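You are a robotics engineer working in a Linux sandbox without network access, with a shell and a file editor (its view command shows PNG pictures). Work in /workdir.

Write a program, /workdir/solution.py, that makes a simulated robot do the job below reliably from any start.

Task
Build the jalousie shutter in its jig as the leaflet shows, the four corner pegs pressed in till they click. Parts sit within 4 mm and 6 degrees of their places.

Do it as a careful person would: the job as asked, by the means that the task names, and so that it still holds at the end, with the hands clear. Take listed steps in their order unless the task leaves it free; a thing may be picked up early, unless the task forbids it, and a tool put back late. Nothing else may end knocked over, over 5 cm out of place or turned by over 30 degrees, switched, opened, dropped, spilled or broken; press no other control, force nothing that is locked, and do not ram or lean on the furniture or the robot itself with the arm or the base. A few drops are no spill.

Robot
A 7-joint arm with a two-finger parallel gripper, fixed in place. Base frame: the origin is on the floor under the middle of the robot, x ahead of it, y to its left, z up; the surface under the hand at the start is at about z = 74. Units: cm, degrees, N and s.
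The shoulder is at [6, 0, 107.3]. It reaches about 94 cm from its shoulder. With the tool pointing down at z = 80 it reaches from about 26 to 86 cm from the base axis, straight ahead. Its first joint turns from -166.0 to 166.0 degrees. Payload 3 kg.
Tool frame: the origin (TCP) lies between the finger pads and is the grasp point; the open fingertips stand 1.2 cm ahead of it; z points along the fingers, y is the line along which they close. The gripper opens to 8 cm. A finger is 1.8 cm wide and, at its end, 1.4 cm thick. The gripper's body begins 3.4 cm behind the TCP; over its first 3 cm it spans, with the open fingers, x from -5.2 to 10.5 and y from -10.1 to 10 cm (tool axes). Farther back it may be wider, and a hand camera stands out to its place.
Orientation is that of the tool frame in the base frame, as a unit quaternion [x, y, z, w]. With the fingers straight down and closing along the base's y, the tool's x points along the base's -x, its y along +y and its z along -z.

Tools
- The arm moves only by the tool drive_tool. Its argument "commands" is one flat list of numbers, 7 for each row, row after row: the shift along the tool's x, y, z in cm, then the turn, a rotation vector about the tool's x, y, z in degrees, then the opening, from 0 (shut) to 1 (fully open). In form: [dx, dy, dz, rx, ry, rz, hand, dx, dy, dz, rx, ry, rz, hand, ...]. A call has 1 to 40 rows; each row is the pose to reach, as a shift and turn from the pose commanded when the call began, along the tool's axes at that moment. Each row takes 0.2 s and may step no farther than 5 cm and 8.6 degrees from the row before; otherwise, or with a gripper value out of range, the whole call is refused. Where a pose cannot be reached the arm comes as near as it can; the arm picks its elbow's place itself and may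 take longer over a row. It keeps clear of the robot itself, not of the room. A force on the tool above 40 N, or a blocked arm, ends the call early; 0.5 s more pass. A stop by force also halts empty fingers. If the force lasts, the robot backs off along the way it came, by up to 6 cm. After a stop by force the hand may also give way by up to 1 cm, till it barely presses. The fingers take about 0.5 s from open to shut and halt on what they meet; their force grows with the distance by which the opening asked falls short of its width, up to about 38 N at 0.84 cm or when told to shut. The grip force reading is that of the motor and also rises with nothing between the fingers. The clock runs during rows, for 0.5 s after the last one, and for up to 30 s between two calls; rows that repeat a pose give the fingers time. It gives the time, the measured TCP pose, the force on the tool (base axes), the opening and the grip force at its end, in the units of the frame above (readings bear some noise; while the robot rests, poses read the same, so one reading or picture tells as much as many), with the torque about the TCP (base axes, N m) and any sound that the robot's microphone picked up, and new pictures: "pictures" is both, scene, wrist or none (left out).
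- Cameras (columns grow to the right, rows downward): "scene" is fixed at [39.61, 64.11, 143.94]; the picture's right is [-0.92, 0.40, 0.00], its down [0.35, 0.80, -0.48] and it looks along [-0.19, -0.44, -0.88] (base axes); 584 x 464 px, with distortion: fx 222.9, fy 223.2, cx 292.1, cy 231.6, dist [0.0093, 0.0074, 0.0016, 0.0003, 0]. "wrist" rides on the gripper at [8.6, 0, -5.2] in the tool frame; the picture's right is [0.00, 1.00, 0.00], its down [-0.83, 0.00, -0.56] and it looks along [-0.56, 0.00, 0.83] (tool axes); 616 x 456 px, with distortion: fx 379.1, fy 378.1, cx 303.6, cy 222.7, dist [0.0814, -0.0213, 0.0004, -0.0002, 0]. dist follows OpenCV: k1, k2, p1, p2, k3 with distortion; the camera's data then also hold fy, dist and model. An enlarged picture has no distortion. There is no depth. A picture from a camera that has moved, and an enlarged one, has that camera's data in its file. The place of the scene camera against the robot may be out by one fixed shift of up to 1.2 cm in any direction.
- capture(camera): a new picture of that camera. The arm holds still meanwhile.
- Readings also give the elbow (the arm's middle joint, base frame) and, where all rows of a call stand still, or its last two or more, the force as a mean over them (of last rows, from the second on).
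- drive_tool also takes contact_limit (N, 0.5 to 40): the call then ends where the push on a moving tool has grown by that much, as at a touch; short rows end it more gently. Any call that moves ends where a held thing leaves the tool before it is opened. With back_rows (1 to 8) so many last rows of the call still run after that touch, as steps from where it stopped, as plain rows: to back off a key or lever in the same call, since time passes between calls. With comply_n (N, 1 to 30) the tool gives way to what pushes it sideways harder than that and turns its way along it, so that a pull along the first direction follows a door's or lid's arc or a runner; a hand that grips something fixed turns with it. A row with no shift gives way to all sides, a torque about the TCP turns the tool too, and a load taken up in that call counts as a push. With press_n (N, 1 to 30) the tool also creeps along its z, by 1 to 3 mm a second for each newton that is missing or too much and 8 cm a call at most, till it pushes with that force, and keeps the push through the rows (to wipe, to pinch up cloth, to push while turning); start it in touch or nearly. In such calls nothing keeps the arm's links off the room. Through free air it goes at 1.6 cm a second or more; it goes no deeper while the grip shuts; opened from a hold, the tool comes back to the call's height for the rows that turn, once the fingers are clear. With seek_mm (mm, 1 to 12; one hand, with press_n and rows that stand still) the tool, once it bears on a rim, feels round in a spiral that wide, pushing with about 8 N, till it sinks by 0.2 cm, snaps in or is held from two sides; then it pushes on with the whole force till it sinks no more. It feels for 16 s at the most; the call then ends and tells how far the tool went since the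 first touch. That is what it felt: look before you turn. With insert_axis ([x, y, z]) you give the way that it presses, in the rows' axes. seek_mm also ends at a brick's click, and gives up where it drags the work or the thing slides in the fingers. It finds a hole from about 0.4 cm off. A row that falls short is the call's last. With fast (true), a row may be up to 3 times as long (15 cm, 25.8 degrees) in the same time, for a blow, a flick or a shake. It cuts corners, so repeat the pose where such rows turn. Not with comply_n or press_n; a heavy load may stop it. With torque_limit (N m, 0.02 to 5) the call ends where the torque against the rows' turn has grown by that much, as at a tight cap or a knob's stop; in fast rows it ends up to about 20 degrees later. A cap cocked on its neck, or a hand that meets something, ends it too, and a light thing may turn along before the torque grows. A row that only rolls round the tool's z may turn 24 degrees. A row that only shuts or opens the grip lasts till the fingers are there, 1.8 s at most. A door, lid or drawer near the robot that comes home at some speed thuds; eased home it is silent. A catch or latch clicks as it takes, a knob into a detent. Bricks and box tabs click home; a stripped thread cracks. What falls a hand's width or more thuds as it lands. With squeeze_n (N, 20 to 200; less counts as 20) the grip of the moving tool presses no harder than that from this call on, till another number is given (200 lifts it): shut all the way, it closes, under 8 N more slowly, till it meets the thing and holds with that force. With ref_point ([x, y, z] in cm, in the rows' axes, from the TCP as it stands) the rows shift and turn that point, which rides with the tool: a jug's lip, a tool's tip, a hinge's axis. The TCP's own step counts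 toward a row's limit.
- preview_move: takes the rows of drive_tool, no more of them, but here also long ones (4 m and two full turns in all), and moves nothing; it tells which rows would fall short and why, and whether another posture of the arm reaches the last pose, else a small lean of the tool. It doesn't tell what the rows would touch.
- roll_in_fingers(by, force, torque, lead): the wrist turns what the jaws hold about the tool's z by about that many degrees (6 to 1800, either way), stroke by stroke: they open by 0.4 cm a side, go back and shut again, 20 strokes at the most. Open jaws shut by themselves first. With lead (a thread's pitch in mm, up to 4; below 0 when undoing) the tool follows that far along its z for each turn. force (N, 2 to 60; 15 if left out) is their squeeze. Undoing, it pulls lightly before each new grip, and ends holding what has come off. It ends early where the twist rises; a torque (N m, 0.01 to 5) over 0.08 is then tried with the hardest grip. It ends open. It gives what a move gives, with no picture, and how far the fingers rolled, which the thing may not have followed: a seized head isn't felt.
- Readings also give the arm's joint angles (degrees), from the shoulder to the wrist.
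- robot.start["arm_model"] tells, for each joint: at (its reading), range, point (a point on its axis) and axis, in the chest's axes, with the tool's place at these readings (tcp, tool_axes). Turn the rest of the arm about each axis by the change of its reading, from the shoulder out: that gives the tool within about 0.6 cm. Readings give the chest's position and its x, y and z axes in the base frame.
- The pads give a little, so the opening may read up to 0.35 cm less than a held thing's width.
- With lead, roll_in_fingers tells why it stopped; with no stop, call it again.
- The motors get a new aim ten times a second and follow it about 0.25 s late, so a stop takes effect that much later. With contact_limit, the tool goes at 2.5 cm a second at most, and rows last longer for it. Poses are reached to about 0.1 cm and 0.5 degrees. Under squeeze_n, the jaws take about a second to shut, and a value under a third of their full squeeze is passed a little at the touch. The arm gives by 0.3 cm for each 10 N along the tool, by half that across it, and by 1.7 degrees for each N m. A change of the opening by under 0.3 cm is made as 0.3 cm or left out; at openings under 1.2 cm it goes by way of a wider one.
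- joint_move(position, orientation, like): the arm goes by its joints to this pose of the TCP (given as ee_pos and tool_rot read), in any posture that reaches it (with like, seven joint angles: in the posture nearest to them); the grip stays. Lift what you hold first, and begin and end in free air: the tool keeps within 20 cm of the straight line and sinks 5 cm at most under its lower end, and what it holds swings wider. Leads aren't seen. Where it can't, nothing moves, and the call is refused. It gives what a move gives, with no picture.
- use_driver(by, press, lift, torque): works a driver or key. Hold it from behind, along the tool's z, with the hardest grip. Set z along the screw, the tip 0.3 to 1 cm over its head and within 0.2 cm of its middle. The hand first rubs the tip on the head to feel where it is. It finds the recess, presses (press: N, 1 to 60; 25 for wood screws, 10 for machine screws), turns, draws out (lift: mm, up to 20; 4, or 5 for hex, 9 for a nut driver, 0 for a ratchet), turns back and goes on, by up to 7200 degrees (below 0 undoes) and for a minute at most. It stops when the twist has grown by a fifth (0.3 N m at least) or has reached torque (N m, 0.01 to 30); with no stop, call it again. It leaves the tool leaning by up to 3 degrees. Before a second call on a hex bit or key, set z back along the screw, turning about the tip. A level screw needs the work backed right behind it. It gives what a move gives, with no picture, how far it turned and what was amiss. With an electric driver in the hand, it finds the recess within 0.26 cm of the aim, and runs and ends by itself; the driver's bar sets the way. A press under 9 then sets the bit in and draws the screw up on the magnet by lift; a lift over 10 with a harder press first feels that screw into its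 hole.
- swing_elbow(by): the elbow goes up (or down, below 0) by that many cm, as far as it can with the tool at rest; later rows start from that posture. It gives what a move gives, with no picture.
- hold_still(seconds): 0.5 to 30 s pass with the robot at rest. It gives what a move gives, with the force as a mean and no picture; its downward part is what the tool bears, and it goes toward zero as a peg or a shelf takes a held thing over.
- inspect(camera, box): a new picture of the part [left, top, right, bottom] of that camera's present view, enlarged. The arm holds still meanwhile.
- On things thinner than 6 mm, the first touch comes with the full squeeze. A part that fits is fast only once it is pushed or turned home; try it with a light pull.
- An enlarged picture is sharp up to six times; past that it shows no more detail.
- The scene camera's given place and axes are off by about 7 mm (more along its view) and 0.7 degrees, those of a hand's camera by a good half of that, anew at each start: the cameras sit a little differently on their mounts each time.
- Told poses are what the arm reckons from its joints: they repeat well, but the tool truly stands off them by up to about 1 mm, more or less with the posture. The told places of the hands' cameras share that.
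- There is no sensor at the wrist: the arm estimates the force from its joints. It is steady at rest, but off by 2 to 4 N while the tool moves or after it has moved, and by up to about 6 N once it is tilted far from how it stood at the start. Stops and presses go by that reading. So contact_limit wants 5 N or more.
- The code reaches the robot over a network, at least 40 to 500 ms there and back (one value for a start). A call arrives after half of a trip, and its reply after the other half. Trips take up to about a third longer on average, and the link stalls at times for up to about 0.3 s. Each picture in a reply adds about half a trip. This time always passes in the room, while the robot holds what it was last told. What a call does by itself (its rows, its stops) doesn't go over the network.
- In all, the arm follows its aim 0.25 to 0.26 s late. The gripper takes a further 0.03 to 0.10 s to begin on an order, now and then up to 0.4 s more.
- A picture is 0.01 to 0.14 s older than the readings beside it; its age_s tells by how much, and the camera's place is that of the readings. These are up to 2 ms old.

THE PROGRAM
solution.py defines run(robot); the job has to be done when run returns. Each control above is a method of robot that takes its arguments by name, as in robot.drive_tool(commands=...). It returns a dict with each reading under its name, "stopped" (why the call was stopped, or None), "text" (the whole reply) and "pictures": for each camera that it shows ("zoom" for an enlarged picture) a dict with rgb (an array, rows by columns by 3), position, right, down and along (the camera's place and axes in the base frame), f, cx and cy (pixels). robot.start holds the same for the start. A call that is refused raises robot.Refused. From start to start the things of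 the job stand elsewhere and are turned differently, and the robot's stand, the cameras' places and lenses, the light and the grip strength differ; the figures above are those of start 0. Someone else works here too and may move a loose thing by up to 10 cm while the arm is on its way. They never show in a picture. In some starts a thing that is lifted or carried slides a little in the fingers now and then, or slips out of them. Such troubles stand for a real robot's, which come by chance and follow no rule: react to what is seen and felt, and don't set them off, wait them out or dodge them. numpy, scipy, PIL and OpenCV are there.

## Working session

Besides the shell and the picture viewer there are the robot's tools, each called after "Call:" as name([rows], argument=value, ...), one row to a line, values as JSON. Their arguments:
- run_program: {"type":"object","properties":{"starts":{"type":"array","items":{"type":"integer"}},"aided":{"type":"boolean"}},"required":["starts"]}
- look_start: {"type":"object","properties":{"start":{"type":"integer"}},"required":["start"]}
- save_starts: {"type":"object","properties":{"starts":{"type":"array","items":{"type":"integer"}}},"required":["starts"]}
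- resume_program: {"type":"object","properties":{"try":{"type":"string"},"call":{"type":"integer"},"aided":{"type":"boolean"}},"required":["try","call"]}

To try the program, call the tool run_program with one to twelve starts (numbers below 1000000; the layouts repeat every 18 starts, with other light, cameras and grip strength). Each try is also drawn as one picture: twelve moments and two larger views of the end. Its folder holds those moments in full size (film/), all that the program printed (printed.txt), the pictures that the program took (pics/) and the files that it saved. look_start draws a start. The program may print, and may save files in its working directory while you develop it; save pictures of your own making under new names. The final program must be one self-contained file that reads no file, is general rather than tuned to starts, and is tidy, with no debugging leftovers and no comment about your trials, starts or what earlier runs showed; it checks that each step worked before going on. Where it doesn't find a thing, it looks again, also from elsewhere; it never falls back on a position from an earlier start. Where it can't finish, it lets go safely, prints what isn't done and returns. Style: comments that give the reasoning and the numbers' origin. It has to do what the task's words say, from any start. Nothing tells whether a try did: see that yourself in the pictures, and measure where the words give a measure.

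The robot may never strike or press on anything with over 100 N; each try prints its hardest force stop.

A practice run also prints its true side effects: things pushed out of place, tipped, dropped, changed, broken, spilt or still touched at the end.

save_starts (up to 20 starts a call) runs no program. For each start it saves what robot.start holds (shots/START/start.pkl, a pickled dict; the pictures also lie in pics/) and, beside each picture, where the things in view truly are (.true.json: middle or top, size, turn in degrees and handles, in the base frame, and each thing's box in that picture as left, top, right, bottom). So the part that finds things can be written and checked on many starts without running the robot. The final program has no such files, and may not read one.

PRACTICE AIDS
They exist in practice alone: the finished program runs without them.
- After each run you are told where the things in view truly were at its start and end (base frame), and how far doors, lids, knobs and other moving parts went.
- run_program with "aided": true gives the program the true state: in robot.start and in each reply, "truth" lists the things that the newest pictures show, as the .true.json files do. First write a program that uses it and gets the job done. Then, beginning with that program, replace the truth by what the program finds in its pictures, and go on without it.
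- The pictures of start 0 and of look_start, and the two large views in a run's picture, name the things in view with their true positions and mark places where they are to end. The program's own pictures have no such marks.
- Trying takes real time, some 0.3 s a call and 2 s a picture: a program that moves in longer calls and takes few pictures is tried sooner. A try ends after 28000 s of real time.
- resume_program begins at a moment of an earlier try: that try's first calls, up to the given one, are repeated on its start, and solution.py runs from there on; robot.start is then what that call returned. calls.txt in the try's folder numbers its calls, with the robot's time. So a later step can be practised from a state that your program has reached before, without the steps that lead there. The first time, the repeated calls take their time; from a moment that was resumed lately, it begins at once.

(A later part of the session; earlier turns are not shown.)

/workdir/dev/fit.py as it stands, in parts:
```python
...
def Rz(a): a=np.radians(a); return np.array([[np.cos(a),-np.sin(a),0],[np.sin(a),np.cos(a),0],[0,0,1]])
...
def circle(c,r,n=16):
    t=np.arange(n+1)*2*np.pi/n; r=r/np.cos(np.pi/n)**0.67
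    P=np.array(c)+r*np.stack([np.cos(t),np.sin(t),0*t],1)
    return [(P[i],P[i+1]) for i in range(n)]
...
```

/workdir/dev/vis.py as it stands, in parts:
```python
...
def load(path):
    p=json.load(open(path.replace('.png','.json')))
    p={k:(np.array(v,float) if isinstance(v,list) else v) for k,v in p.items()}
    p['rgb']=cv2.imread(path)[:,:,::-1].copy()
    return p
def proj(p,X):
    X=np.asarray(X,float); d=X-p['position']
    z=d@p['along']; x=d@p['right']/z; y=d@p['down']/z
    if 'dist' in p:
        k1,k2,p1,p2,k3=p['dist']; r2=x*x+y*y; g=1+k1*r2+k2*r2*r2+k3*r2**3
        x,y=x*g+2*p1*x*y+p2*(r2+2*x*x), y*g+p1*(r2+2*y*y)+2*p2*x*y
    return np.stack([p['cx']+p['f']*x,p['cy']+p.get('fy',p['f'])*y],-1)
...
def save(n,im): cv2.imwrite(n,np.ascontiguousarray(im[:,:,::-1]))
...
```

View /workdir/v/a.png

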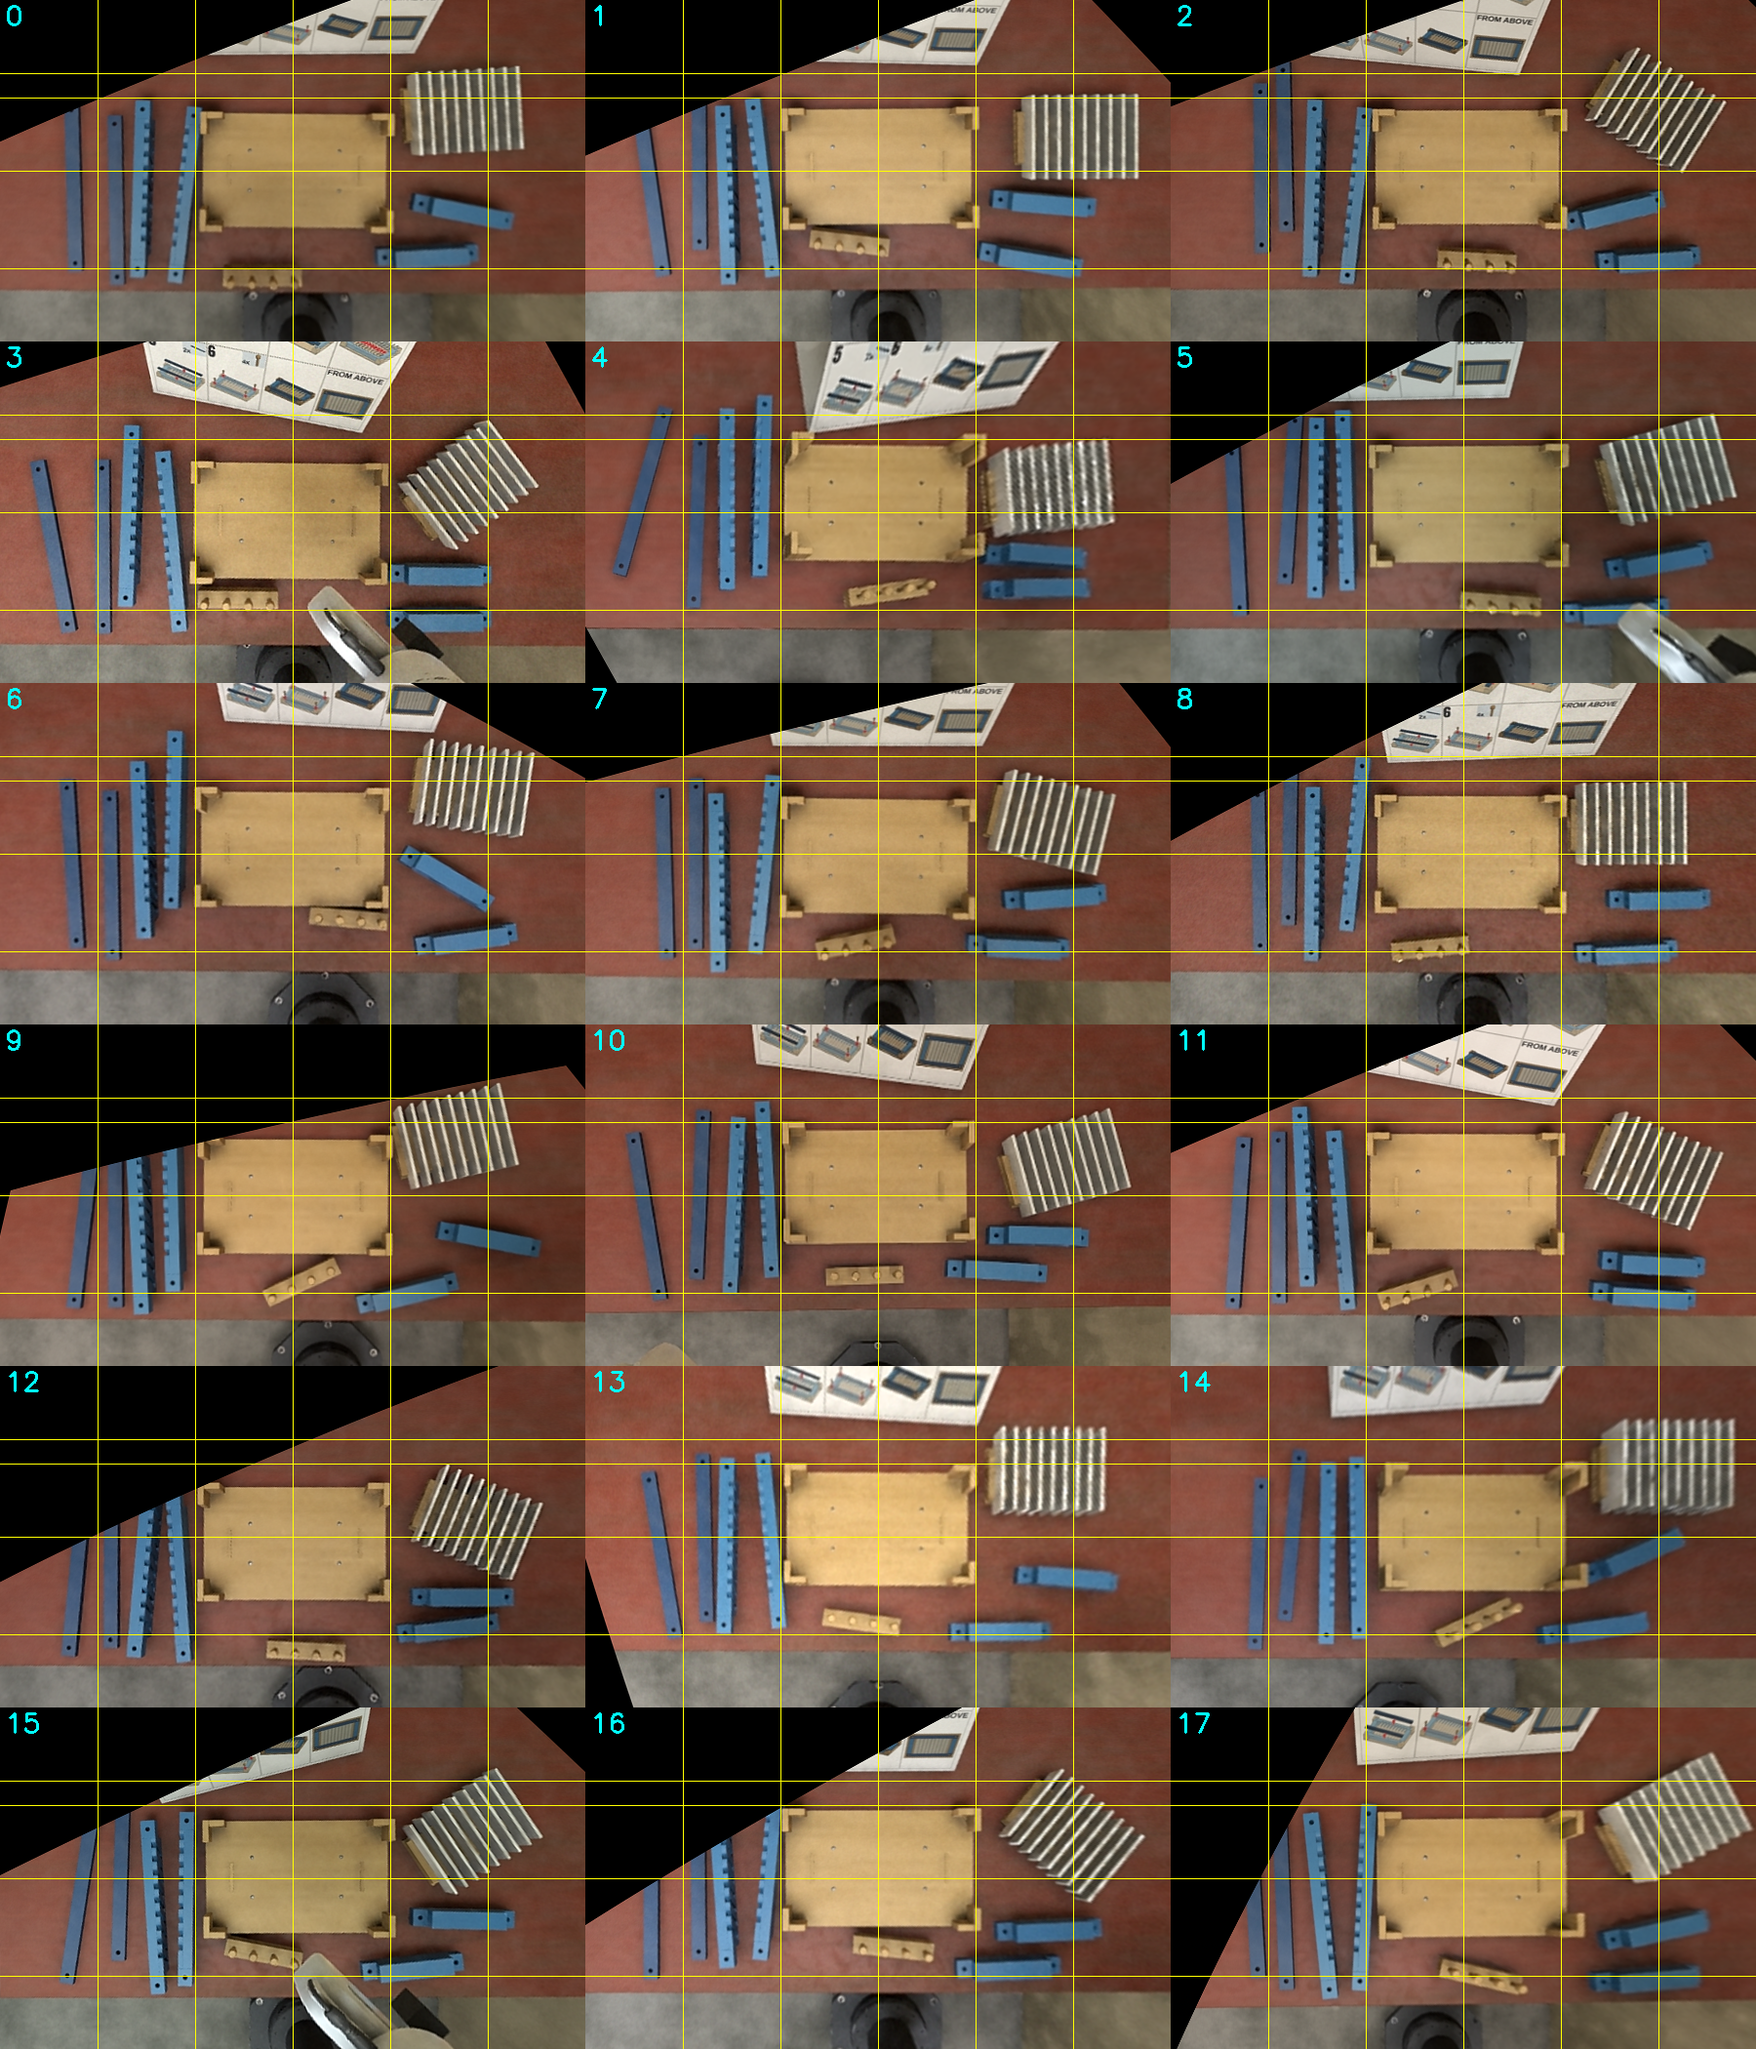

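```bash
cd /workdir; cat > dev/m6.py <<'E'
from fit import *
def hs(p,X):
    uv=proj(p,X); h,w=p['rgb'].shape[:2]
    ok=(uv[:,0]>2)&(uv[:,0]<w-2)&(uv[:,1]>2)&(uv[:,1]<h-2)&((X-p['position'])@p['along']>1)
    if ok.sum()<3: return None
    c=p['rgb'][uv[ok,1].astype(int),uv[ok,0].astype(int)]
    m=np.median(c,0).astype(np.uint8)
    return cv2.cvtColor(m[None,None].astype(np.float32)/255,cv2.COLOR_RGB2HSV)[0,0]
for i in range(18):
    s=pickle.load(open(f'shots/{i}/start.pkl','rb'))
    c,yaw=((68,10),-90) if i==4 else ((41,55.15),-45)
    J=lambda P: np.array(P,float)@Rz(yaw).T+[c[0],c[1],74]
    T=json.load(open(f'shots/{i}/pics/000_scene.true.json'))['things']
    line='%2d'%i
    for cam in ('scene','wrist'):
        p=s['pictures'][cam]
        wood=hs(p,J([(x,y,1) for x in range(-10,11,2) for y in range(-8,9,2)]))
        tab=hs(p,J([(x,y,0) for x in range(-16,17,2) for y in (13.5,14.5)]))
        st=[t for t in T if 'strip' in t['name']][0]
        dk=hs(p,np.array([(l,0,0.5) for l in range(-12,13)])@Rz(st['yaw']).T+st['centre'])
        g=cv2.cvtColor(p['rgb'],cv2.COLOR_RGB2GRAY).astype(np.float32)
        nz=np.median(abs(g-cv2.GaussianBlur(g,(0,0),1)))
        line+=' | '+' '.join('%s(%3d %.2f %.2f)'%(n,*v) if v is not None else n+'(-)' for n,v in (('w',wood),('t',tab),('d',dk)))+' n%.2f'%nz
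    print(line)
E
python3 dev/m6.py
```

```text
 0 | w( 36 0.48 0.67) t( 12 0.55 0.43) d(217 0.33 0.44) n0.62 | w( 36 0.54 0.67) t( 15 0.62 0.42) d(-) n0.69
 1 | w( 36 0.42 0.81) t( 10 0.48 0.42) d(215 0.35 0.49) n0.76 | w( 39 0.44 0.81) t( 23 0.53 0.51) d(-) n0.61
 2 | w( 36 0.47 0.72) t( 11 0.54 0.41) d(214 0.40 0.41) n0.73 | w( 35 0.53 0.75) t( 14 0.62 0.45) d(-) n0.86
 3 | w( 37 0.47 0.73) t( 15 0.53 0.46) d( 13 0.39 0.46) n1.52 | w( 35 0.51 0.66) t( 14 0.61 0.43) d( 32 0.42 0.54) n1.37
 4 | w( 37 0.47 0.73) t( 18 0.54 0.45) d(355 0.30 0.34) n0.61 | w( 34 0.50 0.68) t( 12 0.59 0.40) d(-) n0.63
 5 | w( 41 0.40 0.68) t( 24 0.48 0.39) d(213 0.46 0.45) n0.61 | w( 38 0.47 0.59) t( 23 0.54 0.40) d(-) n1.30
 6 | w( 35 0.46 0.75) t( 12 0.54 0.42) d(216 0.40 0.49) n0.94 | w( 37 0.47 0.64) t( 12 0.55 0.41) d(-) n1.30
 7 | w( 35 0.48 0.75) t( 13 0.55 0.47) d(222 0.25 0.33) n0.98 | w( 39 0.45 0.70) t( 13 0.54 0.45) d(-) n0.63
 8 | w( 35 0.45 0.78) t( 12 0.53 0.48) d(215 0.39 0.46) n1.54 | w( 35 0.52 0.67) t( 24 0.59 0.43) d(-) n0.93
 9 | w( 34 0.48 0.78) t( 13 0.58 0.47) d(215 0.39 0.46) n0.65 | w(-) t(-) d(-) n0.56
10 | w( 35 0.49 0.74) t( 14 0.60 0.45) d(213 0.42 0.43) n0.91 | w( 36 0.51 0.72) t( 12 0.58 0.44) d(215 0.43 0.42) n1.23
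11 | w( 34 0.47 0.82) t( 12 0.54 0.46) d(219 0.25 0.46) n0.63 | w( 35 0.52 0.74) t( 13 0.59 0.46) d(215 0.40 0.40) n0.72
12 | w( 36 0.45 0.73) t( 15 0.52 0.44) d(215 0.43 0.47) n0.79 | w(-) t(-) d(-) n0.47
13 | w( 36 0.46 0.93) t( 13 0.56 0.55) d(215 0.43 0.53) n1.07 | w(-) t(-) d(-) n0.52
14 | w( 36 0.47 0.72) t( 11 0.56 0.45) d(215 0.46 0.48) n0.77 | w( 37 0.48 0.65) t( 30 0.56 0.40) d( 13 0.56 0.37) n0.92
15 | w( 41 0.43 0.66) t( 14 0.52 0.37) d(212 0.44 0.48) n0.80 | w( 39 0.47 0.62) t( 12 0.56 0.36) d(-) n0.84
16 | w( 36 0.42 0.84) t( 31 0.52 0.52) d(216 0.36 0.53) n0.98 | w(-) t(-) d(-) n0.50
17 | w( 35 0.48 0.77) t( 13 0.57 0.47) d(214 0.40 0.46) n0.65 | w(-) t(-) d(-) n1.23
```

```bash
cd /workdir; mkdir -p src; cat > src/a_shapes.py <<'E'
"""Builds the jalousie shutter: rails, stiles, slats, cover strips, corner pegs.

Everything is found by laying wire models of the parts over the hand camera's pictures. The jig
leaves about 1 mm of play, so the camera's mount is calibrated on the jig first, and before each
placing the held part and the jig are measured in one and the same picture.

Units are cm, degrees and N. Poses are 4 x 4 matrices. The jig's frame has its origin in the middle
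of the plate's top, x along the long side to the robot's right and y away from the robot. A part's
frame has its origin in the part's middle, x along it and z up.
"""
import itertools

import cv2
import numpy as np
from numpy.linalg import inv, norm
from scipy.spatial.transform import Rotation


# ---------------------------------------------------------------------------------------------
# Poses
# ---------------------------------------------------------------------------------------------

def shift(x=0.0, y=0.0, z=0.0):
    pose = np.eye(4)
    pose[:3, 3] = x, y, z
    return pose


def turn(x=0.0, y=0.0, z=0.0):
    pose = np.eye(4)
    pose[:3, :3] = Rotation.from_rotvec([x, y, z], degrees=True).as_matrix()
    return pose


def from_six(six):
    return shift(*six[:3]) @ turn(*six[3:])


def offset(origin, pose):
    """Shift and rotation vector that lead from origin to pose, along origin's axes."""
    step = inv(origin) @ pose
    return np.r_[step[:3, 3], Rotation.from_matrix(step[:3, :3]).as_rotvec(degrees=True)]


def apply(pose, points):
    return np.asarray(points, float) @ pose[:3, :3].T + pose[:3, 3]


def bearing(vector):
    return np.degrees(np.arctan2(vector[1], vector[0]))


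def wrap(angle, low=-180.0):
    return (angle - low) % 360 + low


def raised(pose, by):
    return shift(z=by) @ pose


def at_height(pose, z):
    return raised(pose, z - pose[2, 3])


def box_distance(points, boxes):
    """Distance of each point from the nearest of the boxes [[low, high], ...]; below 0 inside."""
    beyond = np.maximum(boxes[:, 0] - points[:, None], points[:, None] - boxes[:, 1])
    return (norm(np.maximum(beyond, 0), axis=2) + np.minimum(beyond.max(2), 0)).min(1)


def behind(points, eye, boxes, margin):
    """Which points the boxes, grown by margin, hide from the eye."""
    ray = (eye - points)[:, None] + 1e-9
    near = (boxes[:, 0] - margin - points[:, None]) / ray
    far = (boxes[:, 1] + margin - points[:, None]) / ray
    enter, leave = np.minimum(near, far).max(2), np.maximum(near, far).min(2)
    return ((leave > np.maximum(enter, 0)) & (enter < 1)).any(1)


# ---------------------------------------------------------------------------------------------
# The kit. Its measures were taken from close pictures of the parts.
# ---------------------------------------------------------------------------------------------

PLATE = 1.0                      # thickness of the jig's plate
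FRAME = 3.8                      # height of rails and stiles; their half laps are half of it
POST = 4.2                       # the corner posts stand 0.4 over the frame and hold the strips too
HOLE_X, HOLE_Y = 15.3, 8.6       # peg holes, which are also the middle lines of rails and stiles
HOLE_RADIUS = 0.45
SLOT_LEAN = 40.0                 # the leaflet shows the slats leaning to the right, to +x
SLOT_WIDTH = 0.68
SLOTS = -10.8 + 2.7 * np.arange(9)       # x of each slot's middle line at the height SLOT_LEVEL
SLOT_LEVEL = 2.05                        # there a seated slat has its middle
RACK_PITCH, PEG_PITCH = 2.4, 4.0
X, Y, Z = np.eye(3)


def box(x, y, z):
    return np.sort(np.array([x, y, z], float).T, axis=0)


def centred(size):
    return np.array([-np.array(size) / 2, np.array(size) / 2])


def line(start, end, normal, other=None, smooth=False, step=0.3):
    """Samples of an edge, as rows of point, tangent, the normals of its two faces and a flag.

    A smooth edge is a facet's border on a round thing: it only shows as the outline.
    """
    start, end = np.array(start, float), np.array(end, float)
    length = norm(end - start)
    count = max(1, round(length / step))
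    points = start + (np.arange(count)[:, None] + 0.5) / count * (end - start)
    rest = np.r_[(end - start) / length, normal, normal if other is None else other, smooth]
    return np.hstack([points, np.tile(rest, (count, 1))])


def box_edges(boxes, rounding=0.0):
    """The convex edges of the solid that the boxes make up; rounded ones seem to lie a bit inward."""
    rows = []
    for (low, high), axis, a, b in itertools.product(boxes, range(3), (-1, 1), (-1, 1)):
        along, first, second = np.roll(np.eye(3), -axis, axis=0)
        first, second = a * first, b * second
        middle, half = (low + high) / 2, (high - low) / 2
        corner = middle + (first + second) * half
        edge = line(corner - along * half, corner + along * half, first, second)
        for side in (first - second, second - first):
            edge = edge[box_distance(edge[:, :3] + 0.01 * side, boxes) > 0]
        edge[:, :3] -= rounding * (first + second)
        rows.append(edge)
    return np.vstack(rows)


def ring(centre, radius, face, flank=None, smooth=False, count=20):
    """A level circle between two faces whose normals are given as (outward, upward)."""
    rows = []
    for angle in np.arange(count) * 2 * np.pi / count:
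        out = np.cos(angle) * X + np.sin(angle) * Y
        normals = [n[0] * out + n[1] * Z for n in (face, flank or face)]
        rows.append(np.r_[centre + radius * out, np.cross(Z, out), *normals, smooth])
    return np.array(rows)


def cylinder(radius, low, high, count=36):
    rows = []
    for angle in np.arange(count) * 2 * np.pi / count:
        before, out, after = (np.cos(a) * X + np.sin(a) * Y
                              for a in angle + np.array([-1, 0, 1]) * np.pi / count)
        rows.append(line(radius * out + low * Z, radius * out + high * Z, before, after, True, 0.2))
    return np.vstack(rows)


def holes(x, low, high):
    return np.vstack([ring(np.array([end * x, 0, z]), HOLE_RADIUS, (0, up))
                      for end in (-1, 1) for z, up in ((low, -1), (high, 1))])


class Shape:
    """A wire model: edge samples, boxes for what it hides or blocks, points that show its colour."""

    def __init__(self, name, colour, boxes, edges, core):
        self.name, self.colour = name, colour
        self.boxes, self.edges, self.core = np.array(boxes), edges, np.array(core, float)
        self.size = self.boxes[:, 1].max(0) - self.boxes[:, 0].min(0)


def along_x(half, y=(0.0,), z=0.0):
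    return [(x, across, z) for x in np.linspace(-half, half, 9) for across in y]


def rail_shape():
    boxes = np.array([box((-10, 10), (-1.7, 1.7), (-1.9, 0)), box((-7.15, 7.15), (-1.7, 1.7), (0, 1.9))])
    edges = np.vstack([box_edges(boxes), holes(HOLE_Y, -1.9, 0)])
    return Shape('rail', 'blue', boxes, edges, along_x(7.0, (-1.0, 1.0), -0.5))


def stile_shape(side):
    """A stile whose slots open to side * y and lean to +x; side 0 leaves the slots out."""
    boxes = np.array([box((-17, 17), (-1.4, 1.4), (0, 1.9)), box((-13.57, 13.57), (-1.4, 1.4), (-1.9, 0))])
    edges = np.vstack([box_edges(boxes), holes(HOLE_X, 0, 1.9)])
    if side:
        # A slot is 0.9 deep. Its mouth runs from 0.75 to 2.0 past the slot's middle, and the
        # overhanging lip stands at 0.88, 0.1 under the top.
        mouth = ((edges[:, None, 0] - SLOTS > 0.7) & (edges[:, None, 0] - SLOTS < 2.05)).any(1)
        edges = edges[~(mouth & (side * edges[:, 1] > 1.3) & (edges[:, 2] > 1.8))]
        lips = [line((x + 0.88, side * 0.6, 1.8), (x + 0.88, side * 1.3, 1.8), Z, step=0.1) for x in SLOTS]
        backs = [line((x + 0.95, side * 0.5, 1.9), (x + 1.65, side * 0.5, 1.9), Z) for x in SLOTS]
        edges = np.vstack([edges, *lips, *backs])
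    return Shape('stile', 'blue', boxes, edges, along_x(14.0, (-0.6, 0.6), 1.2))


def strip_shape():
    boxes = np.array([centred((34, 2.8, 1.0))])
    edges = np.vstack([box_edges(boxes), holes(HOLE_X, -0.5, 0.5)])
    return Shape('cover strip', 'blue', boxes, edges, along_x(14.0, (-0.6, 0.6)))


def slat_shape():
    boxes = np.array([centred((15.8, 0.6, 3.8))])
    return Shape('slat', 'white', boxes, box_edges(boxes, 0.015), along_x(7.0, z=1.2))


def peg_shape():
    # The shank is 0.8 by 4.4, the head 1.6 by 1.4, chamfered to 1.2 at its top.
    boxes = [box((-0.35, 0.35), (-0.35, 0.35), (-2.9, 1.5)), box((-0.7, 0.7), (-0.7, 0.7), (1.5, 2.9))]
    edges = np.vstack([cylinder(0.8, 1.55, 2.55), cylinder(0.4, -2.5, 1.5),
                       ring(2.9 * Z, 0.6, (0, 1), (0.83, 0.55), count=28),
                       ring(2.6 * Z, 0.8, (0.83, 0.55), (1, 0), True, count=28),
                       ring(1.5 * Z, 0.8, (1, 0), (0, -1), count=28)])
    return Shape('peg', 'wood', boxes, edges, [(0, 0, z) for z in (-2, -1, 0, 1, 1.7, 2.1, 2.5)])


def jig_shape():
    boxes = [box((-18.4, 18.4), (-11.4, 11.4), (-PLATE, 0))]
    for end in (-1, 1):
        boxes.append(box((end * 12.9, end * 13.5), (-3, 3), (0, 0.3)))
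        for side in (-1, 1):
            boxes.append(box((end * 17.1, end * 18.3), (side * 7.1, side * 11.3), (0, POST)))
            boxes.append(box((end * 14.1, end * 17.1), (side * 10.1, side * 11.3), (0, POST)))
    boxes = np.array(boxes)
    return Shape('jig', 'wood', boxes, box_edges(boxes, 0.025), along_x(16.0, (-9.0, 0.0, 9.0)))


RAIL, STRIP, SLAT, PEG, JIG = rail_shape(), strip_shape(), slat_shape(), peg_shape(), jig_shape()
STILES = {side: stile_shape(side) for side in (-1, 0, 1)}
# The holders, with their origins on the table. Slats stand on the rack's floor, 0.8 up, between
# teeth; pegs stand 0.4 up in their block.
RACK_BOXES = np.array([box((-5, 5), (-11.3, 11.3), (0, 2.2))])
BLOCK_BOXES = np.array([box((-7.5, 7.5), (-1.5, 1.5), (0, 2.6))])
RACK_SEATS = [shift(0, RACK_PITCH * (i - 4), 0.8 + 1.9) for i in range(9)]
BLOCK_SEATS = [shift(PEG_PITCH * (i - 1.5), 0, 0.4 + 2.9) for i in range(4)]


def holder_shape(name, boxes, part, seats):
    """A holder with parts in these seats. The rack shows by its slats, the block by itself too."""
    edges = [part.edges + np.r_[seat[:3, 3], np.zeros(10)] for seat in seats]
    solids = np.vstack([boxes] + [part.boxes + seat[:3, 3] for seat in seats])
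    edges = np.vstack(edges)
    if part is SLAT:
        edges, core = edges[edges[:, 2] > 3.0], np.vstack([apply(s, part.core[::2]) for s in seats])
    else:
        edges, core = np.vstack([edges[edges[:, 2] > 2.7], box_edges(boxes)]), along_x(6.8, (-0.8, 0.8), 2)
    return Shape(name, part.colour, solids, edges, core)


class Thing:
    def __init__(self, shape, pose):
        self.shape, self.pose = shape, pose


E
cat > src/b_vision.py <<'E'
# ---------------------------------------------------------------------------------------------
# Vision
# ---------------------------------------------------------------------------------------------

def finger_boxes(opening):
    """Pads and the flared backs of both fingers, in the tool's frame."""
    inner = opening / 2
    return np.array([box((-0.9, 0.9), (side * (inner + a), side * (inner + b)), z)
                     for side in (-1, 1)
                     for a, b, z in ((0, 1.4, (-0.8, 1.2)), (0.8, 2.0, (-1.6, -0.8)), (1.3, 2.6, (-3.4, -1.6)))])


class View:
    """A picture with its camera's pose; tool and opening tell where the fingers were."""

    BINS = 8

    def __init__(self, picture, mount=None, tool=None, opening=0.0):
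        self.rgb = np.asarray(picture['rgb'], np.uint8)
        self.told = shift(*picture['position'])
        axes = np.column_stack([picture['right'], picture['down'], picture['along']])
        self.told[:3, :3] = Rotation.from_matrix(axes).as_matrix()
        self.pose = self.told if mount is None else self.told @ mount
        self.focal = np.array([picture['f'], picture.get('fy', picture['f'])], float)
        self.centre = np.array([picture['cx'], picture['cy']], float)
        self.dist = np.array(picture.get('dist', np.zeros(5)), float)
        self.tool, self.opening = tool, opening
        self.smooth = cv2.GaussianBlur(self.rgb.astype(np.float32), (0, 0), 0.7)
        # The table's hue is 10 to 18 degrees, the wood's 34 to 41, the paint's 205 to 222.
        hue, saturation, value = cv2.split(cv2.cvtColor(self.smooth / 255, cv2.COLOR_RGB2HSV))
        self.colours = {'blue': (hue > 180) & (hue < 260) & (saturation > 0.12),
                        'wood': (hue > 25) & (hue < 55) & (saturation > 0.3),
                        'white': (saturation < 0.3) & (value > 0.25)}
        self.distances, self.threshold = self.edge_maps()

    def edge_maps(self):
        """For each of 8 edge directions, every pixel's distance from the nearest such edge."""
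        image = cv2.GaussianBlur(self.smooth, (0, 0), 0.6)
        dx, dy = cv2.Sobel(image, cv2.CV_32F, 1, 0), cv2.Sobel(image, cv2.CV_32F, 0, 1)
        channel = (dx * dx + dy * dy).argmax(2)[..., None]
        dx, dy = (np.take_along_axis(d, channel, 2)[..., 0] for d in (dx, dy))
        grain = float(np.median(np.hypot(dx, dy)))
        low = max(10.0, 2.5 * grain)
        edges = cv2.Canny((8 * dx).astype(np.int16), (8 * dy).astype(np.int16), 8 * low, 14 * low,
                          L2gradient=True) > 0
        direction = (np.arctan2(dy, dx) / np.pi + 0.5) * self.BINS
        maps = []
        for k in range(self.BINS):
            alike = abs((direction - k + self.BINS / 2) % self.BINS - self.BINS / 2) < 1.0
            maps.append(cv2.distanceTransform((~(edges & alike)).astype(np.uint8), cv2.DIST_L2, 3))
        return np.array(maps), low / 4

    def pixels(self, points):
        """Pixels of points given in the camera's frame, and whether they lie in the picture."""
        depth = np.maximum(points[..., 2], 1e-3)
        x, y = np.clip(points[..., 0] / depth, -1.6, 1.6), np.clip(points[..., 1] / depth, -1.6, 1.6)
        k1, k2, p1, p2, k3 = self.dist
        r2 = x * x + y * y
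        gain = 1 + r2 * (k1 + r2 * (k2 + r2 * k3))
        u = self.centre[0] + self.focal[0] * (x * gain + 2 * p1 * x * y + p2 * (r2 + 2 * x * x))
        v = self.centre[1] + self.focal[1] * (y * gain + p1 * (r2 + 2 * y * y) + 2 * p2 * x * y)
        rows, columns = self.rgb.shape[:2]
        inside = (depth > 1) & (r2 < 2.5) & (u > 3) & (u < columns - 4) & (v > 3) & (v < rows - 4)
        return np.stack([u, v], -1), inside

    def project(self, points):
        return self.pixels(apply(inv(self.pose), points))

    def coloured(self, points, colour):
        """Which points show this colour, and which lie in the picture at all."""
        uv, inside = self.project(points)
        uv = (uv * inside[..., None] + 0.5).astype(int)
        return self.colours[colour][uv[..., 1], uv[..., 0]] & inside, inside

    def hidden(self, points, things):
        """Which points the fingers or these things hide."""
        screens = [(thing.pose, thing.shape.boxes, -0.06) for thing in things]
        if self.tool is not None:
            screens.append((self.tool, finger_boxes(self.opening), 0.12))
        hidden = np.zeros(len(points), bool)
        for pose, boxes, margin in screens:
            back = inv(pose)
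            hidden |= behind(apply(back, points), apply(back, self.pose[:3, 3]), boxes, margin)
        return hidden

    def visible(self, shape, pose, others):
        """The shape's edge samples that this view should show."""
        edges = shape.edges[facing(shape.edges, apply(inv(pose), self.pose[:3, 3])[None])[0]]
        edges = edges[self.project(apply(pose, edges[:, :3]))[1]]
        return edges[~self.hidden(apply(pose, edges[:, :3]), [Thing(shape, pose), *others])]

    def agreement(self, edges, poses, slack):
        """For each pose, the share of the edge samples with a like edge within about slack cm.

        Samples outside the picture count as half a miss, so that a thing mostly in view wins.
        """
        scores = []
        for start in range(0, len(poses), 2000):
            local = (inv(self.pose) @ poses[start:start + 2000]).astype(np.float32)
            axes, origins = local[:, :3, :3].transpose(0, 2, 1), local[:, None, :3, 3]
            points = edges[:, :3].astype(np.float32) @ axes + origins
            tangents = edges[:, 3:6].astype(np.float32) @ axes
            shown = facing(edges, -(origins @ local[:, :3, :3])[:, 0])
            uv, inside = self.pixels(points)
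            uv = (uv * inside[..., None] + 0.5).astype(int)
            way = tangents[..., :2] * points[..., 2:] - points[..., :2] * tangents[..., 2:]
            bins = np.rint(np.arctan2(way[..., 1], way[..., 0]) / np.pi * self.BINS).astype(int) % self.BINS
            reach = 1.0 + slack * self.focal[0] / np.maximum(points[..., 2], 1)
            hits = np.exp(-0.5 * (self.distances[bins, uv[..., 1], uv[..., 0]] / reach) ** 2)
            scores.append((hits * (shown & inside)).sum(1) / ((shown * (0.5 + 0.5 * inside)).sum(1) + 1))
        return np.concatenate(scores)

    def match(self, edges, pose, slack):
        """Looks across each edge sample for the picture's edge, up to slack cm and 2 pixels away.

        Gives the samples in the camera's frame, the gradient of their offset from the edge, that
        offset in pixels, whether there is an edge at all, and the pixels to a cm.
        """
        local = inv(self.pose) @ pose
        points = apply(local, edges[:, :3])
        uv = self.pixels(points)[0]
        slopes = np.stack([self.pixels(points + 1e-3 * axis)[0] - uv for axis in np.eye(3)], 2) / 1e-3
        along = np.einsum('nij,nj->ni', slopes, edges[:, 3:6] @ local[:3, :3].T)
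        along /= norm(along, axis=1, keepdims=True) + 1e-9
        across = along[:, ::-1] * (1, -1)
        scale = self.focal[0] / points[:, 2]
        reach = np.minimum(2.0 + slack * scale, 30.0)
        steps = np.arange(-np.ceil(reach.max()) - 2, np.ceil(reach.max()) + 2.1, 0.5)
        profile = 0
        for aside in (-1.5, 0, 1.5):
            grid = (uv[:, None] + steps[:, None] * across[:, None] + aside * along[:, None]).astype(np.float32)
            profile += cv2.remap(self.smooth, grid[..., 0], grid[..., 1], cv2.INTER_LINEAR,
                                 borderMode=cv2.BORDER_REPLICATE) / 3
        slope = norm(profile[:, 2:] - profile[:, :-2], axis=2)
        before, here, after, steps = slope[:, :-2], slope[:, 1:-1], slope[:, 2:], steps[2:-2]
        peaks = (here >= before) & (here > after) & (here > self.threshold) & (abs(steps) <= reach[:, None])
        # The root keeps a strong edge nearby from stealing a faint one that is right on the spot.
        merit = peaks * np.sqrt(here) * np.exp(-(steps / reach[:, None]) ** 2)
        best = np.arange(len(uv)), merit.argmax(1)
        bend = np.minimum(before[best] - 2 * here[best] + after[best], -1e-6)
        misses = steps[best[1]] + 0.25 * np.clip((before[best] - after[best]) / bend, -1, 1)
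        return points, np.einsum('ni,nij->nj', across, slopes), misses, peaks[best], scale


def facing(edges, eyes):
    """For each eye (in the shape's frame), which edge samples face it."""
    first, second = (eyes @ edges[:, k:k + 3].T > (edges[:, :3] * edges[:, k:k + 3]).sum(1) for k in (6, 9))
    return np.where(edges[:, 12] > 0, first ^ second, first | second)


def thinned(edges, count):
    """About count samples. Those across the shape are kept best: few of them fix it lengthwise."""
    lengthwise = abs(edges[:, 3]) > 0.99
    return np.vstack([group[np.unique(np.linspace(0, len(group) - 1, min(len(group), count // 2)).astype(int))]
                      for group in (edges[lengthwise], edges[~lengthwise])])


def normal_equations(view, edges, pose, slack):
    """Robust least squares terms for a step of the shape's pose (first six) and the camera's."""
    points, gradient, misses, found, scale = view.match(edges, pose, slack)
    own = gradient @ (inv(view.pose) @ pose)[:3, :3]
    jacobian = np.hstack([own, np.radians(np.cross(edges[:, :3], own)),
                          -gradient, -np.radians(np.cross(points, gradient))])
    # An edge is good to half a pixel and the model to 0.2 mm. Neighbouring samples err alike,
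    # so each counts as a tenth of a measurement.
    noise = np.hypot(0.5, 0.02 * scale)
    weights = 0.1 * found / noise ** 2 / (1 + (misses / (noise + 0.4 * slack * scale)) ** 2) ** 2
    return jacobian.T @ (weights[:, None] * jacobian), jacobian.T @ (weights * misses)


def refine(views, shape, pose, spread, others=(), slacks=(0.3, 0.2, 0.1, 0.05, 0.02, 0.0), prior=None):
    """Fits the pose to the pictures' edges; spread tells how far it may be off prior, per axis."""
    prior = pose if prior is None else prior
    stiffness = 1 / np.maximum(spread, 1e-4) ** 2
    for slack in slacks:
        matrix, vector = np.diag(stiffness), stiffness * offset(pose, prior)
        for view in views:
            edges = view.visible(shape, pose, others)
            if len(edges):
                terms = normal_equations(view, edges, pose, slack)
                matrix, vector = matrix + terms[0][:6, :6], vector + terms[1][:6]
        pose = pose @ from_six(np.linalg.solve(matrix, vector))
    return pose


def quality(view, shape, pose, others=()):
    """How well the view bears out the shape at this pose, 0 to 1, by its edges and its colour."""
    edges = view.visible(shape, pose, others)
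    if len(edges) < 15:
        return 0.0
    _, _, misses, found, scale = view.match(edges, pose, 0.03)
    good = found & (abs(misses) < 0.9 + 0.03 * scale)
    # Edges along and across count apart, or a long part would pass anywhere along its line.
    lengthwise = abs(edges[:, 3]) > 0.99
    shares = [good[group].mean() for group in (lengthwise, ~lengthwise) if group.sum() >= 6]
    core = apply(pose, shape.core)
    right, inside = view.coloured(core, shape.colour)
    shown = inside & ~view.hidden(core, others)
    colour = (right[shown].sum() + 1) / (shown.sum() + 1)
    return float(np.prod(shares) ** (1 / len(shares)) * min(1.0, colour / 0.8))


def best_nearby(view, shape, pose, ranges, slack, others=()):
    """Tries the pose shifted and turned over a grid; ranges holds the values for each of six axes."""
    edges = view.visible(shape, pose, others)
    if len(edges) < 10:
        return pose
    steps = np.array(list(itertools.product(*ranges)), float)
    poses = np.tile(np.eye(4), (len(steps), 1, 1))
    poses[:, :3, 3] = steps[:, :3]
    poses[:, :3, :3] = Rotation.from_rotvec(steps[:, 3:], degrees=True).as_matrix()
    poses = pose @ poses
    # Of equal fits the one nearest to the given pose wins.
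    strain = norm(steps / (abs(steps).max(0) + 1e-9), axis=1)
    return poses[(view.agreement(thinned(edges, 200), poses, slack) - 0.02 * strain).argmax()]


def span(half, step):
    count = int(round(half / step))
    return np.arange(-count, count + 1) * step


def level_spread(pose, flat=0.5, height=0.05, yaw=2.0):
    """Spread for a thing that rests on a level surface, along its own axes."""
    upright = abs(pose[2, :3]) > 0.7
    return np.r_[np.where(upright, height, flat), np.where(upright, yaw, 0.03)]


def search(view, shape, rest, centre, radius, step=0.4, turns=180, others=(), count=6):
    """Finds the shape within radius of centre, at any yaw; rest gives its height and attitude.

    Gives [(quality, pose)], the best first. Places are sifted by colour, then ranked by their
    edges, and the best few are fitted properly.
    """
    line_steps = span(radius, step)
    spots = np.stack(np.meshgrid(line_steps, line_steps, [0.0]), -1).reshape(-1, 3)
    spots = spots[norm(spots, axis=1) <= radius] + (centre[0], centre[1], 0)
    spots = spots[view.project(spots + rest[:3, 3])[1]]
    core = shape.core[np.random.default_rng(0).permutation(len(shape.core))]
    # A step of yaw moves the shape's ends by about one step of the grid.
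    yaw_step = min(12.0, np.degrees(1.3 * step / (shape.size.max() / 2)))
    poses = []
    for yaw in np.arange(0, turns, yaw_step):
        pose, left, wrong = turn(z=yaw) @ rest, spots, np.zeros(len(spots))
        for seen, point in enumerate(apply(pose, core)):
            right, inside = view.coloured(left + point, shape.colour)
            wrong = wrong + (inside & ~right) + 0.3 * ~inside
            keep = wrong <= 1.0 + 0.2 * seen
            left, wrong = left[keep], wrong[keep]
        batch = np.tile(pose, (len(left), 1, 1))
        batch[:, :3, 3] += left
        poses.append(batch)
    poses = np.concatenate(poses)
    if not len(poses):
        return []
    upward = shape.edges[~behind(shape.edges[:, :3], 60 * rest[2, :3], shape.boxes, -0.06)]
    for samples, keep in ((50, 4000), (260, 600)):
        poses = poses[np.argsort(-view.agreement(thinned(upward, samples), poses, 0.45 * step))[:keep]]
    found = []
    while len(poses) and len(found) < count:
        pose = refine([view], shape, poses[0], level_spread(poses[0], 1.0, 0.15, 4.0), others,
                      np.array([1.0, 0.8, 0.5, 0.25, 0.1, 0.0]) * step)
        found.append((quality(view, shape, pose, others), pose))
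        apart = norm(poses[:, :3, 3] - poses[0, :3, 3], axis=1) > 3 * step
        poses = poses[apart | (np.einsum('nij,ij->n', poses[:, :3, :3], poses[0, :3, :3]) < 2.97)]
    return sorted(found, key=lambda item: -item[0])


def calibrate(views, things, mount):
    """Fits the hand camera's mount together with the things that the views show from all sides."""
    # The mount is off by about 4 mm and 0.4 degrees. The things rest on a level table.
    mount_stiffness = 1 / np.array([0.5, 0.5, 0.5, 0.5, 0.5, 0.5]) ** 2
    size = 6 * len(things) + 6
    for slack in (0.9, 0.7, 0.5, 0.35, 0.2, 0.1, 0.05, 0.02, 0.0, 0.0):
        matrix, vector = np.zeros((size, size)), np.zeros(size)
        matrix[-6:, -6:] = np.diag(mount_stiffness)
        vector[-6:] = mount_stiffness * offset(mount, np.eye(4))
        for k, thing in enumerate(things):
            index = np.r_[6 * k:6 * k + 6, size - 6:size]
            matrix[index[:6], index[:6]] += 1 / np.array([2, 2, 0.5, 1e-3, 1e-3, 3]) ** 2
            for view in views:
                view.pose = view.told @ mount
                edges = view.visible(thing.shape, thing.pose, [t for t in things if t is not thing])
                if len(edges):
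                    terms = normal_equations(view, edges, thing.pose, slack)
                    matrix[np.ix_(index, index)] += terms[0]
                    vector[index] += terms[1]
        steps = np.linalg.solve(matrix, vector).reshape(-1, 6)
        mount = mount @ from_six(steps[-1])
        for thing, step in zip(things, steps):
            thing.pose = thing.pose @ from_six(step)
    for view in views:
        view.pose = view.told @ mount
    return mount


E
cat > dev/lib.py <<'E'
import sys, glob, json, pickle, time
sys.path.insert(0,'/workdir/dev')
from vis import load, save, grid
exec(''.join(open(f).read() for f in sorted(glob.glob('/workdir/src/*.py'))),globals())
np.set_printoptions(precision=2,suppress=True,linewidth=160)
def overlay(view,items,s=1.5,others=()):
    im=cv2.resize(view.rgb,None,fx=s,fy=s,interpolation=cv2.INTER_CUBIC)
    for shape,pose in items:
        e=view.visible(shape,pose,others)
        if not len(e): continue
        _,_,m,f,sc=view.match(e,pose,0.03); good=f&(abs(m)<0.9+0.03*sc)
        for u,g in zip(view.project(apply(pose,e[:,:3]))[0],good):
            u=(u+0.5)*s-0.5; cv2.circle(im,(int(round(u[0])),int(round(u[1]))),1,(0,255,0) if g else (255,0,255),-1)
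    return im
def xyy(p): return np.r_[p[:3,3],bearing(p[:3,0])]
E
cat > dev/t1.py <<'E'
from lib import *
for i in range(18):
    s=pickle.load(open(f'shots/{i}/start.pkl','rb')); v=View(s['pictures']['scene']); t=time.time()
    r=search(v,JIG,shift(z=75),(40,20),80,step=1.5,count=3)
    print(i,[(round(q,2),xyy(p).round(1).tolist()) for q,p in r],round(time.time()-t,1))
D='runs/004_start4/pics/'
mount=from_six(np.load('dev/m2.npy')[:6]); ims=[]
for n,shape,z,tr in [('013',STILES[0],75.9,180),('013',STRIP,74.5,180),('031',RAIL,75.9,180),('026',RAIL,75.9,180),('031',holder_shape('rack',RACK_BOXES,SLAT,RACK_SEATS),74,180),('024',holder_shape('block',BLOCK_BOXES,PEG,BLOCK_SEATS),74,180)]:
    v=View(load(D+n+'_wrist.png'),mount); t=time.time()
    r=search(v,shape,shift(z=z),(65,10),60,turns=tr)
    print(n,shape.name,[(round(q,2),xyy(p).round(1).tolist()) for q,p in r],round(time.time()-t,1))
    ims.append(overlay(v,[(shape,p) for q,p in r[:2 if shape.colour=='blue' else 1]],1))
save('v/a.png',grid(ims,3))
E
python3 dev/t1.py
```

```text
0 [(0.86, [41.2, 55.2, 75.3, 134.4]), (0.36, [38.1, 58.6, 75.0, 133.2]), (0.28, [45.9, 50.4, 75.0, 133.4])] 0.6
1 [(0.76, [41.5, 56.2, 75.7, 135.5]), (0.22, [41.2, 54.6, 75.0, 145.4]), (0.2, [37.1, 60.2, 75.0, 139.0])] 0.3
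2 [(0.9, [42.0, 55.4, 75.4, 135.0]), (0.35, [45.9, 51.5, 75.1, 134.5]), (0.26, [36.8, 60.5, 75.0, 138.1])] 0.5
3 [(0.53, [38.9, 55.4, 75.1, 134.3]), (0.33, [42.7, 51.5, 75.1, 134.7]), (0.26, [34.4, 58.8, 75.0, 138.9])] 0.3
4 [(0.9, [69.4, 11.2, 75.2, 89.6]), (0.48, [69.3, 6.3, 75.0, 90.1]), (0.34, [69.9, 11.2, 75.0, 80.6])] 0.2
5 [(0.38, [42.8, 56.2, 75.1, 134.9]), (0.28, [39.0, 60.2, 75.0, 133.9]), (0.16, [35.4, 62.0, 75.0, 145.1])] 0.2
6 [(0.89, [41.6, 55.8, 75.4, 134.7]), (0.33, [45.8, 51.6, 75.1, 134.0]), (0.26, [36.7, 60.8, 75.1, 133.7])] 0.2
7 [(0.85, [40.3, 55.5, 75.6, 134.2]), (0.29, [44.3, 51.4, 75.1, 134.6]), (0.29, [35.2, 60.6, 75.1, 134.2])] 0.5
8 [(0.85, [41.9, 54.9, 74.8, 135.0]), (0.37, [45.6, 51.2, 75.0, 135.1]), (0.3, [38.1, 58.8, 75.0, 134.0])] 0.4
9 [(0.86, [41.2, 54.5, 75.6, 134.7]), (0.31, [37.4, 58.5, 75.1, 133.8]), (0.22, [45.7, 50.0, 75.1, 133.9])] 0.3
10 [(0.87, [41.7, 56.7, 75.0, 135.4]), (0.44, [37.8, 60.5, 75.0, 135.6]), (0.25, [47.6, 51.3, 75.0, 138.3])] 0.4
11 [(0.79, [41.3, 56.2, 75.6, 134.9]), (0.24, [40.1, 54.4, 75.0, 145.0]), (0.21, [37.4, 60.2, 75.1, 134.1])] 0.5
12 [(0.9, [40.3, 53.9, 75.0, 135.0]), (0.37, [44.2, 50.0, 75.0, 134.0]), (0.27, [35.1, 59.2, 75.0, 134.8])] 0.3
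13 [(0.81, [41.8, 56.4, 74.9, 134.7]), (0.53, [38.4, 59.9, 75.0, 133.6]), (0.26, [39.9, 56.1, 75.0, 145.1])] 0.3
14 [(0.83, [41.7, 54.9, 75.5, 134.9]), (0.34, [45.6, 51.6, 75.1, 137.9]), (0.25, [38.3, 58.9, 75.0, 128.3])] 0.2
15 [(0.91, [41.7, 55.0, 74.9, 135.4]), (0.39, [38.1, 58.9, 75.1, 133.7]), (0.34, [45.9, 51.4, 75.0, 137.8])] 0.2
16 [(0.37, [43.0, 56.4, 75.2, 134.7]), (0.24, [38.9, 60.6, 75.1, 134.3]), (0.16, [47.8, 51.3, 75.0, 133.0])] 0.2
17 [(0.49, [41.5, 54.9, 75.3, 134.9]), (0.27, [38.3, 58.7, 75.0, 132.6]), (0.24, [41.5, 54.6, 75.0, 144.8])] 0.6
013 stile [(1.0, [69.9, 33.4, 75.9, 178.6]), (0.9, [67.3, 40.1, 75.9, 0.3]), (0.62, [63.8, 40.1, 75.9, 0.3]), (0.55, [65.1, 40.1, 75.9, 0.3]), (0.49, [62.5, 44.8, 75.9, 178.4]), (0.38, [66.2, 40.1, 75.9, 0.3])] 0.5
013 cover strip [(0.98, [64.1, 45.7, 74.4, 177.8]), (0.53, [69.1, 40.5, 74.6, 0.3]), (0.52, [66.5, 40.5, 74.5, 0.1]), (0.49, [69.3, 33.4, 74.5, 178.7]), (0.45, [71.9, 33.4, 74.6, 178.6]), (0.42, [67.8, 40.5, 74.5, 0.2])] 0.4
031 rail [(0.97, [50.8, -22.5, 75.9, 90.7]), (0.89, [57.2, -21.6, 75.8, 86.3]), (0.46, [57.4, -19.5, 75.8, 86.3]), (0.38, [57.1, -24.0, 75.9, 86.3]), (0.26, [57.8, -16.3, 75.9, 82.9]), (0.25, [57.4, -22.8, 75.9, 83.3])] 0.2
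026 rail [(0.98, [50.9, -22.4, 75.8, 90.7]), (0.91, [57.3, -21.6, 75.9, 86.2]), (0.41, [51.0, -23.5, 75.8, 90.7]), (0.33, [58.5, -21.6, 75.9, 94.9]), (0.25, [59.0, -21.9, 75.9, 74.3]), (0.25, [49.8, -22.4, 75.9, 83.5])] 0.4
031 rack [(0.98, [70.1, -23.1, 74.0, 5.6]), (0.89, [69.9, -20.7, 74.0, 5.6]), (0.56, [71.5, -22.9, 74.0, 5.6]), (0.51, [71.0, -20.6, 74.0, 5.6]), (0.49, [68.7, -23.2, 74.0, 5.6])] 0.4
024 block [(0.44, [50.1, 8.4, 74.0, 98.5]), (0.37, [50.1, 7.2, 74.0, 98.7]), (0.35, [49.5, 12.3, 74.0, 98.5]), (0.3, [49.8, 9.7, 73.9, 98.3]), (0.26, [48.2, 8.3, 74.0, 97.9]), (0.22, [50.4, 6.0, 74.0, 98.4])] 0.9
```

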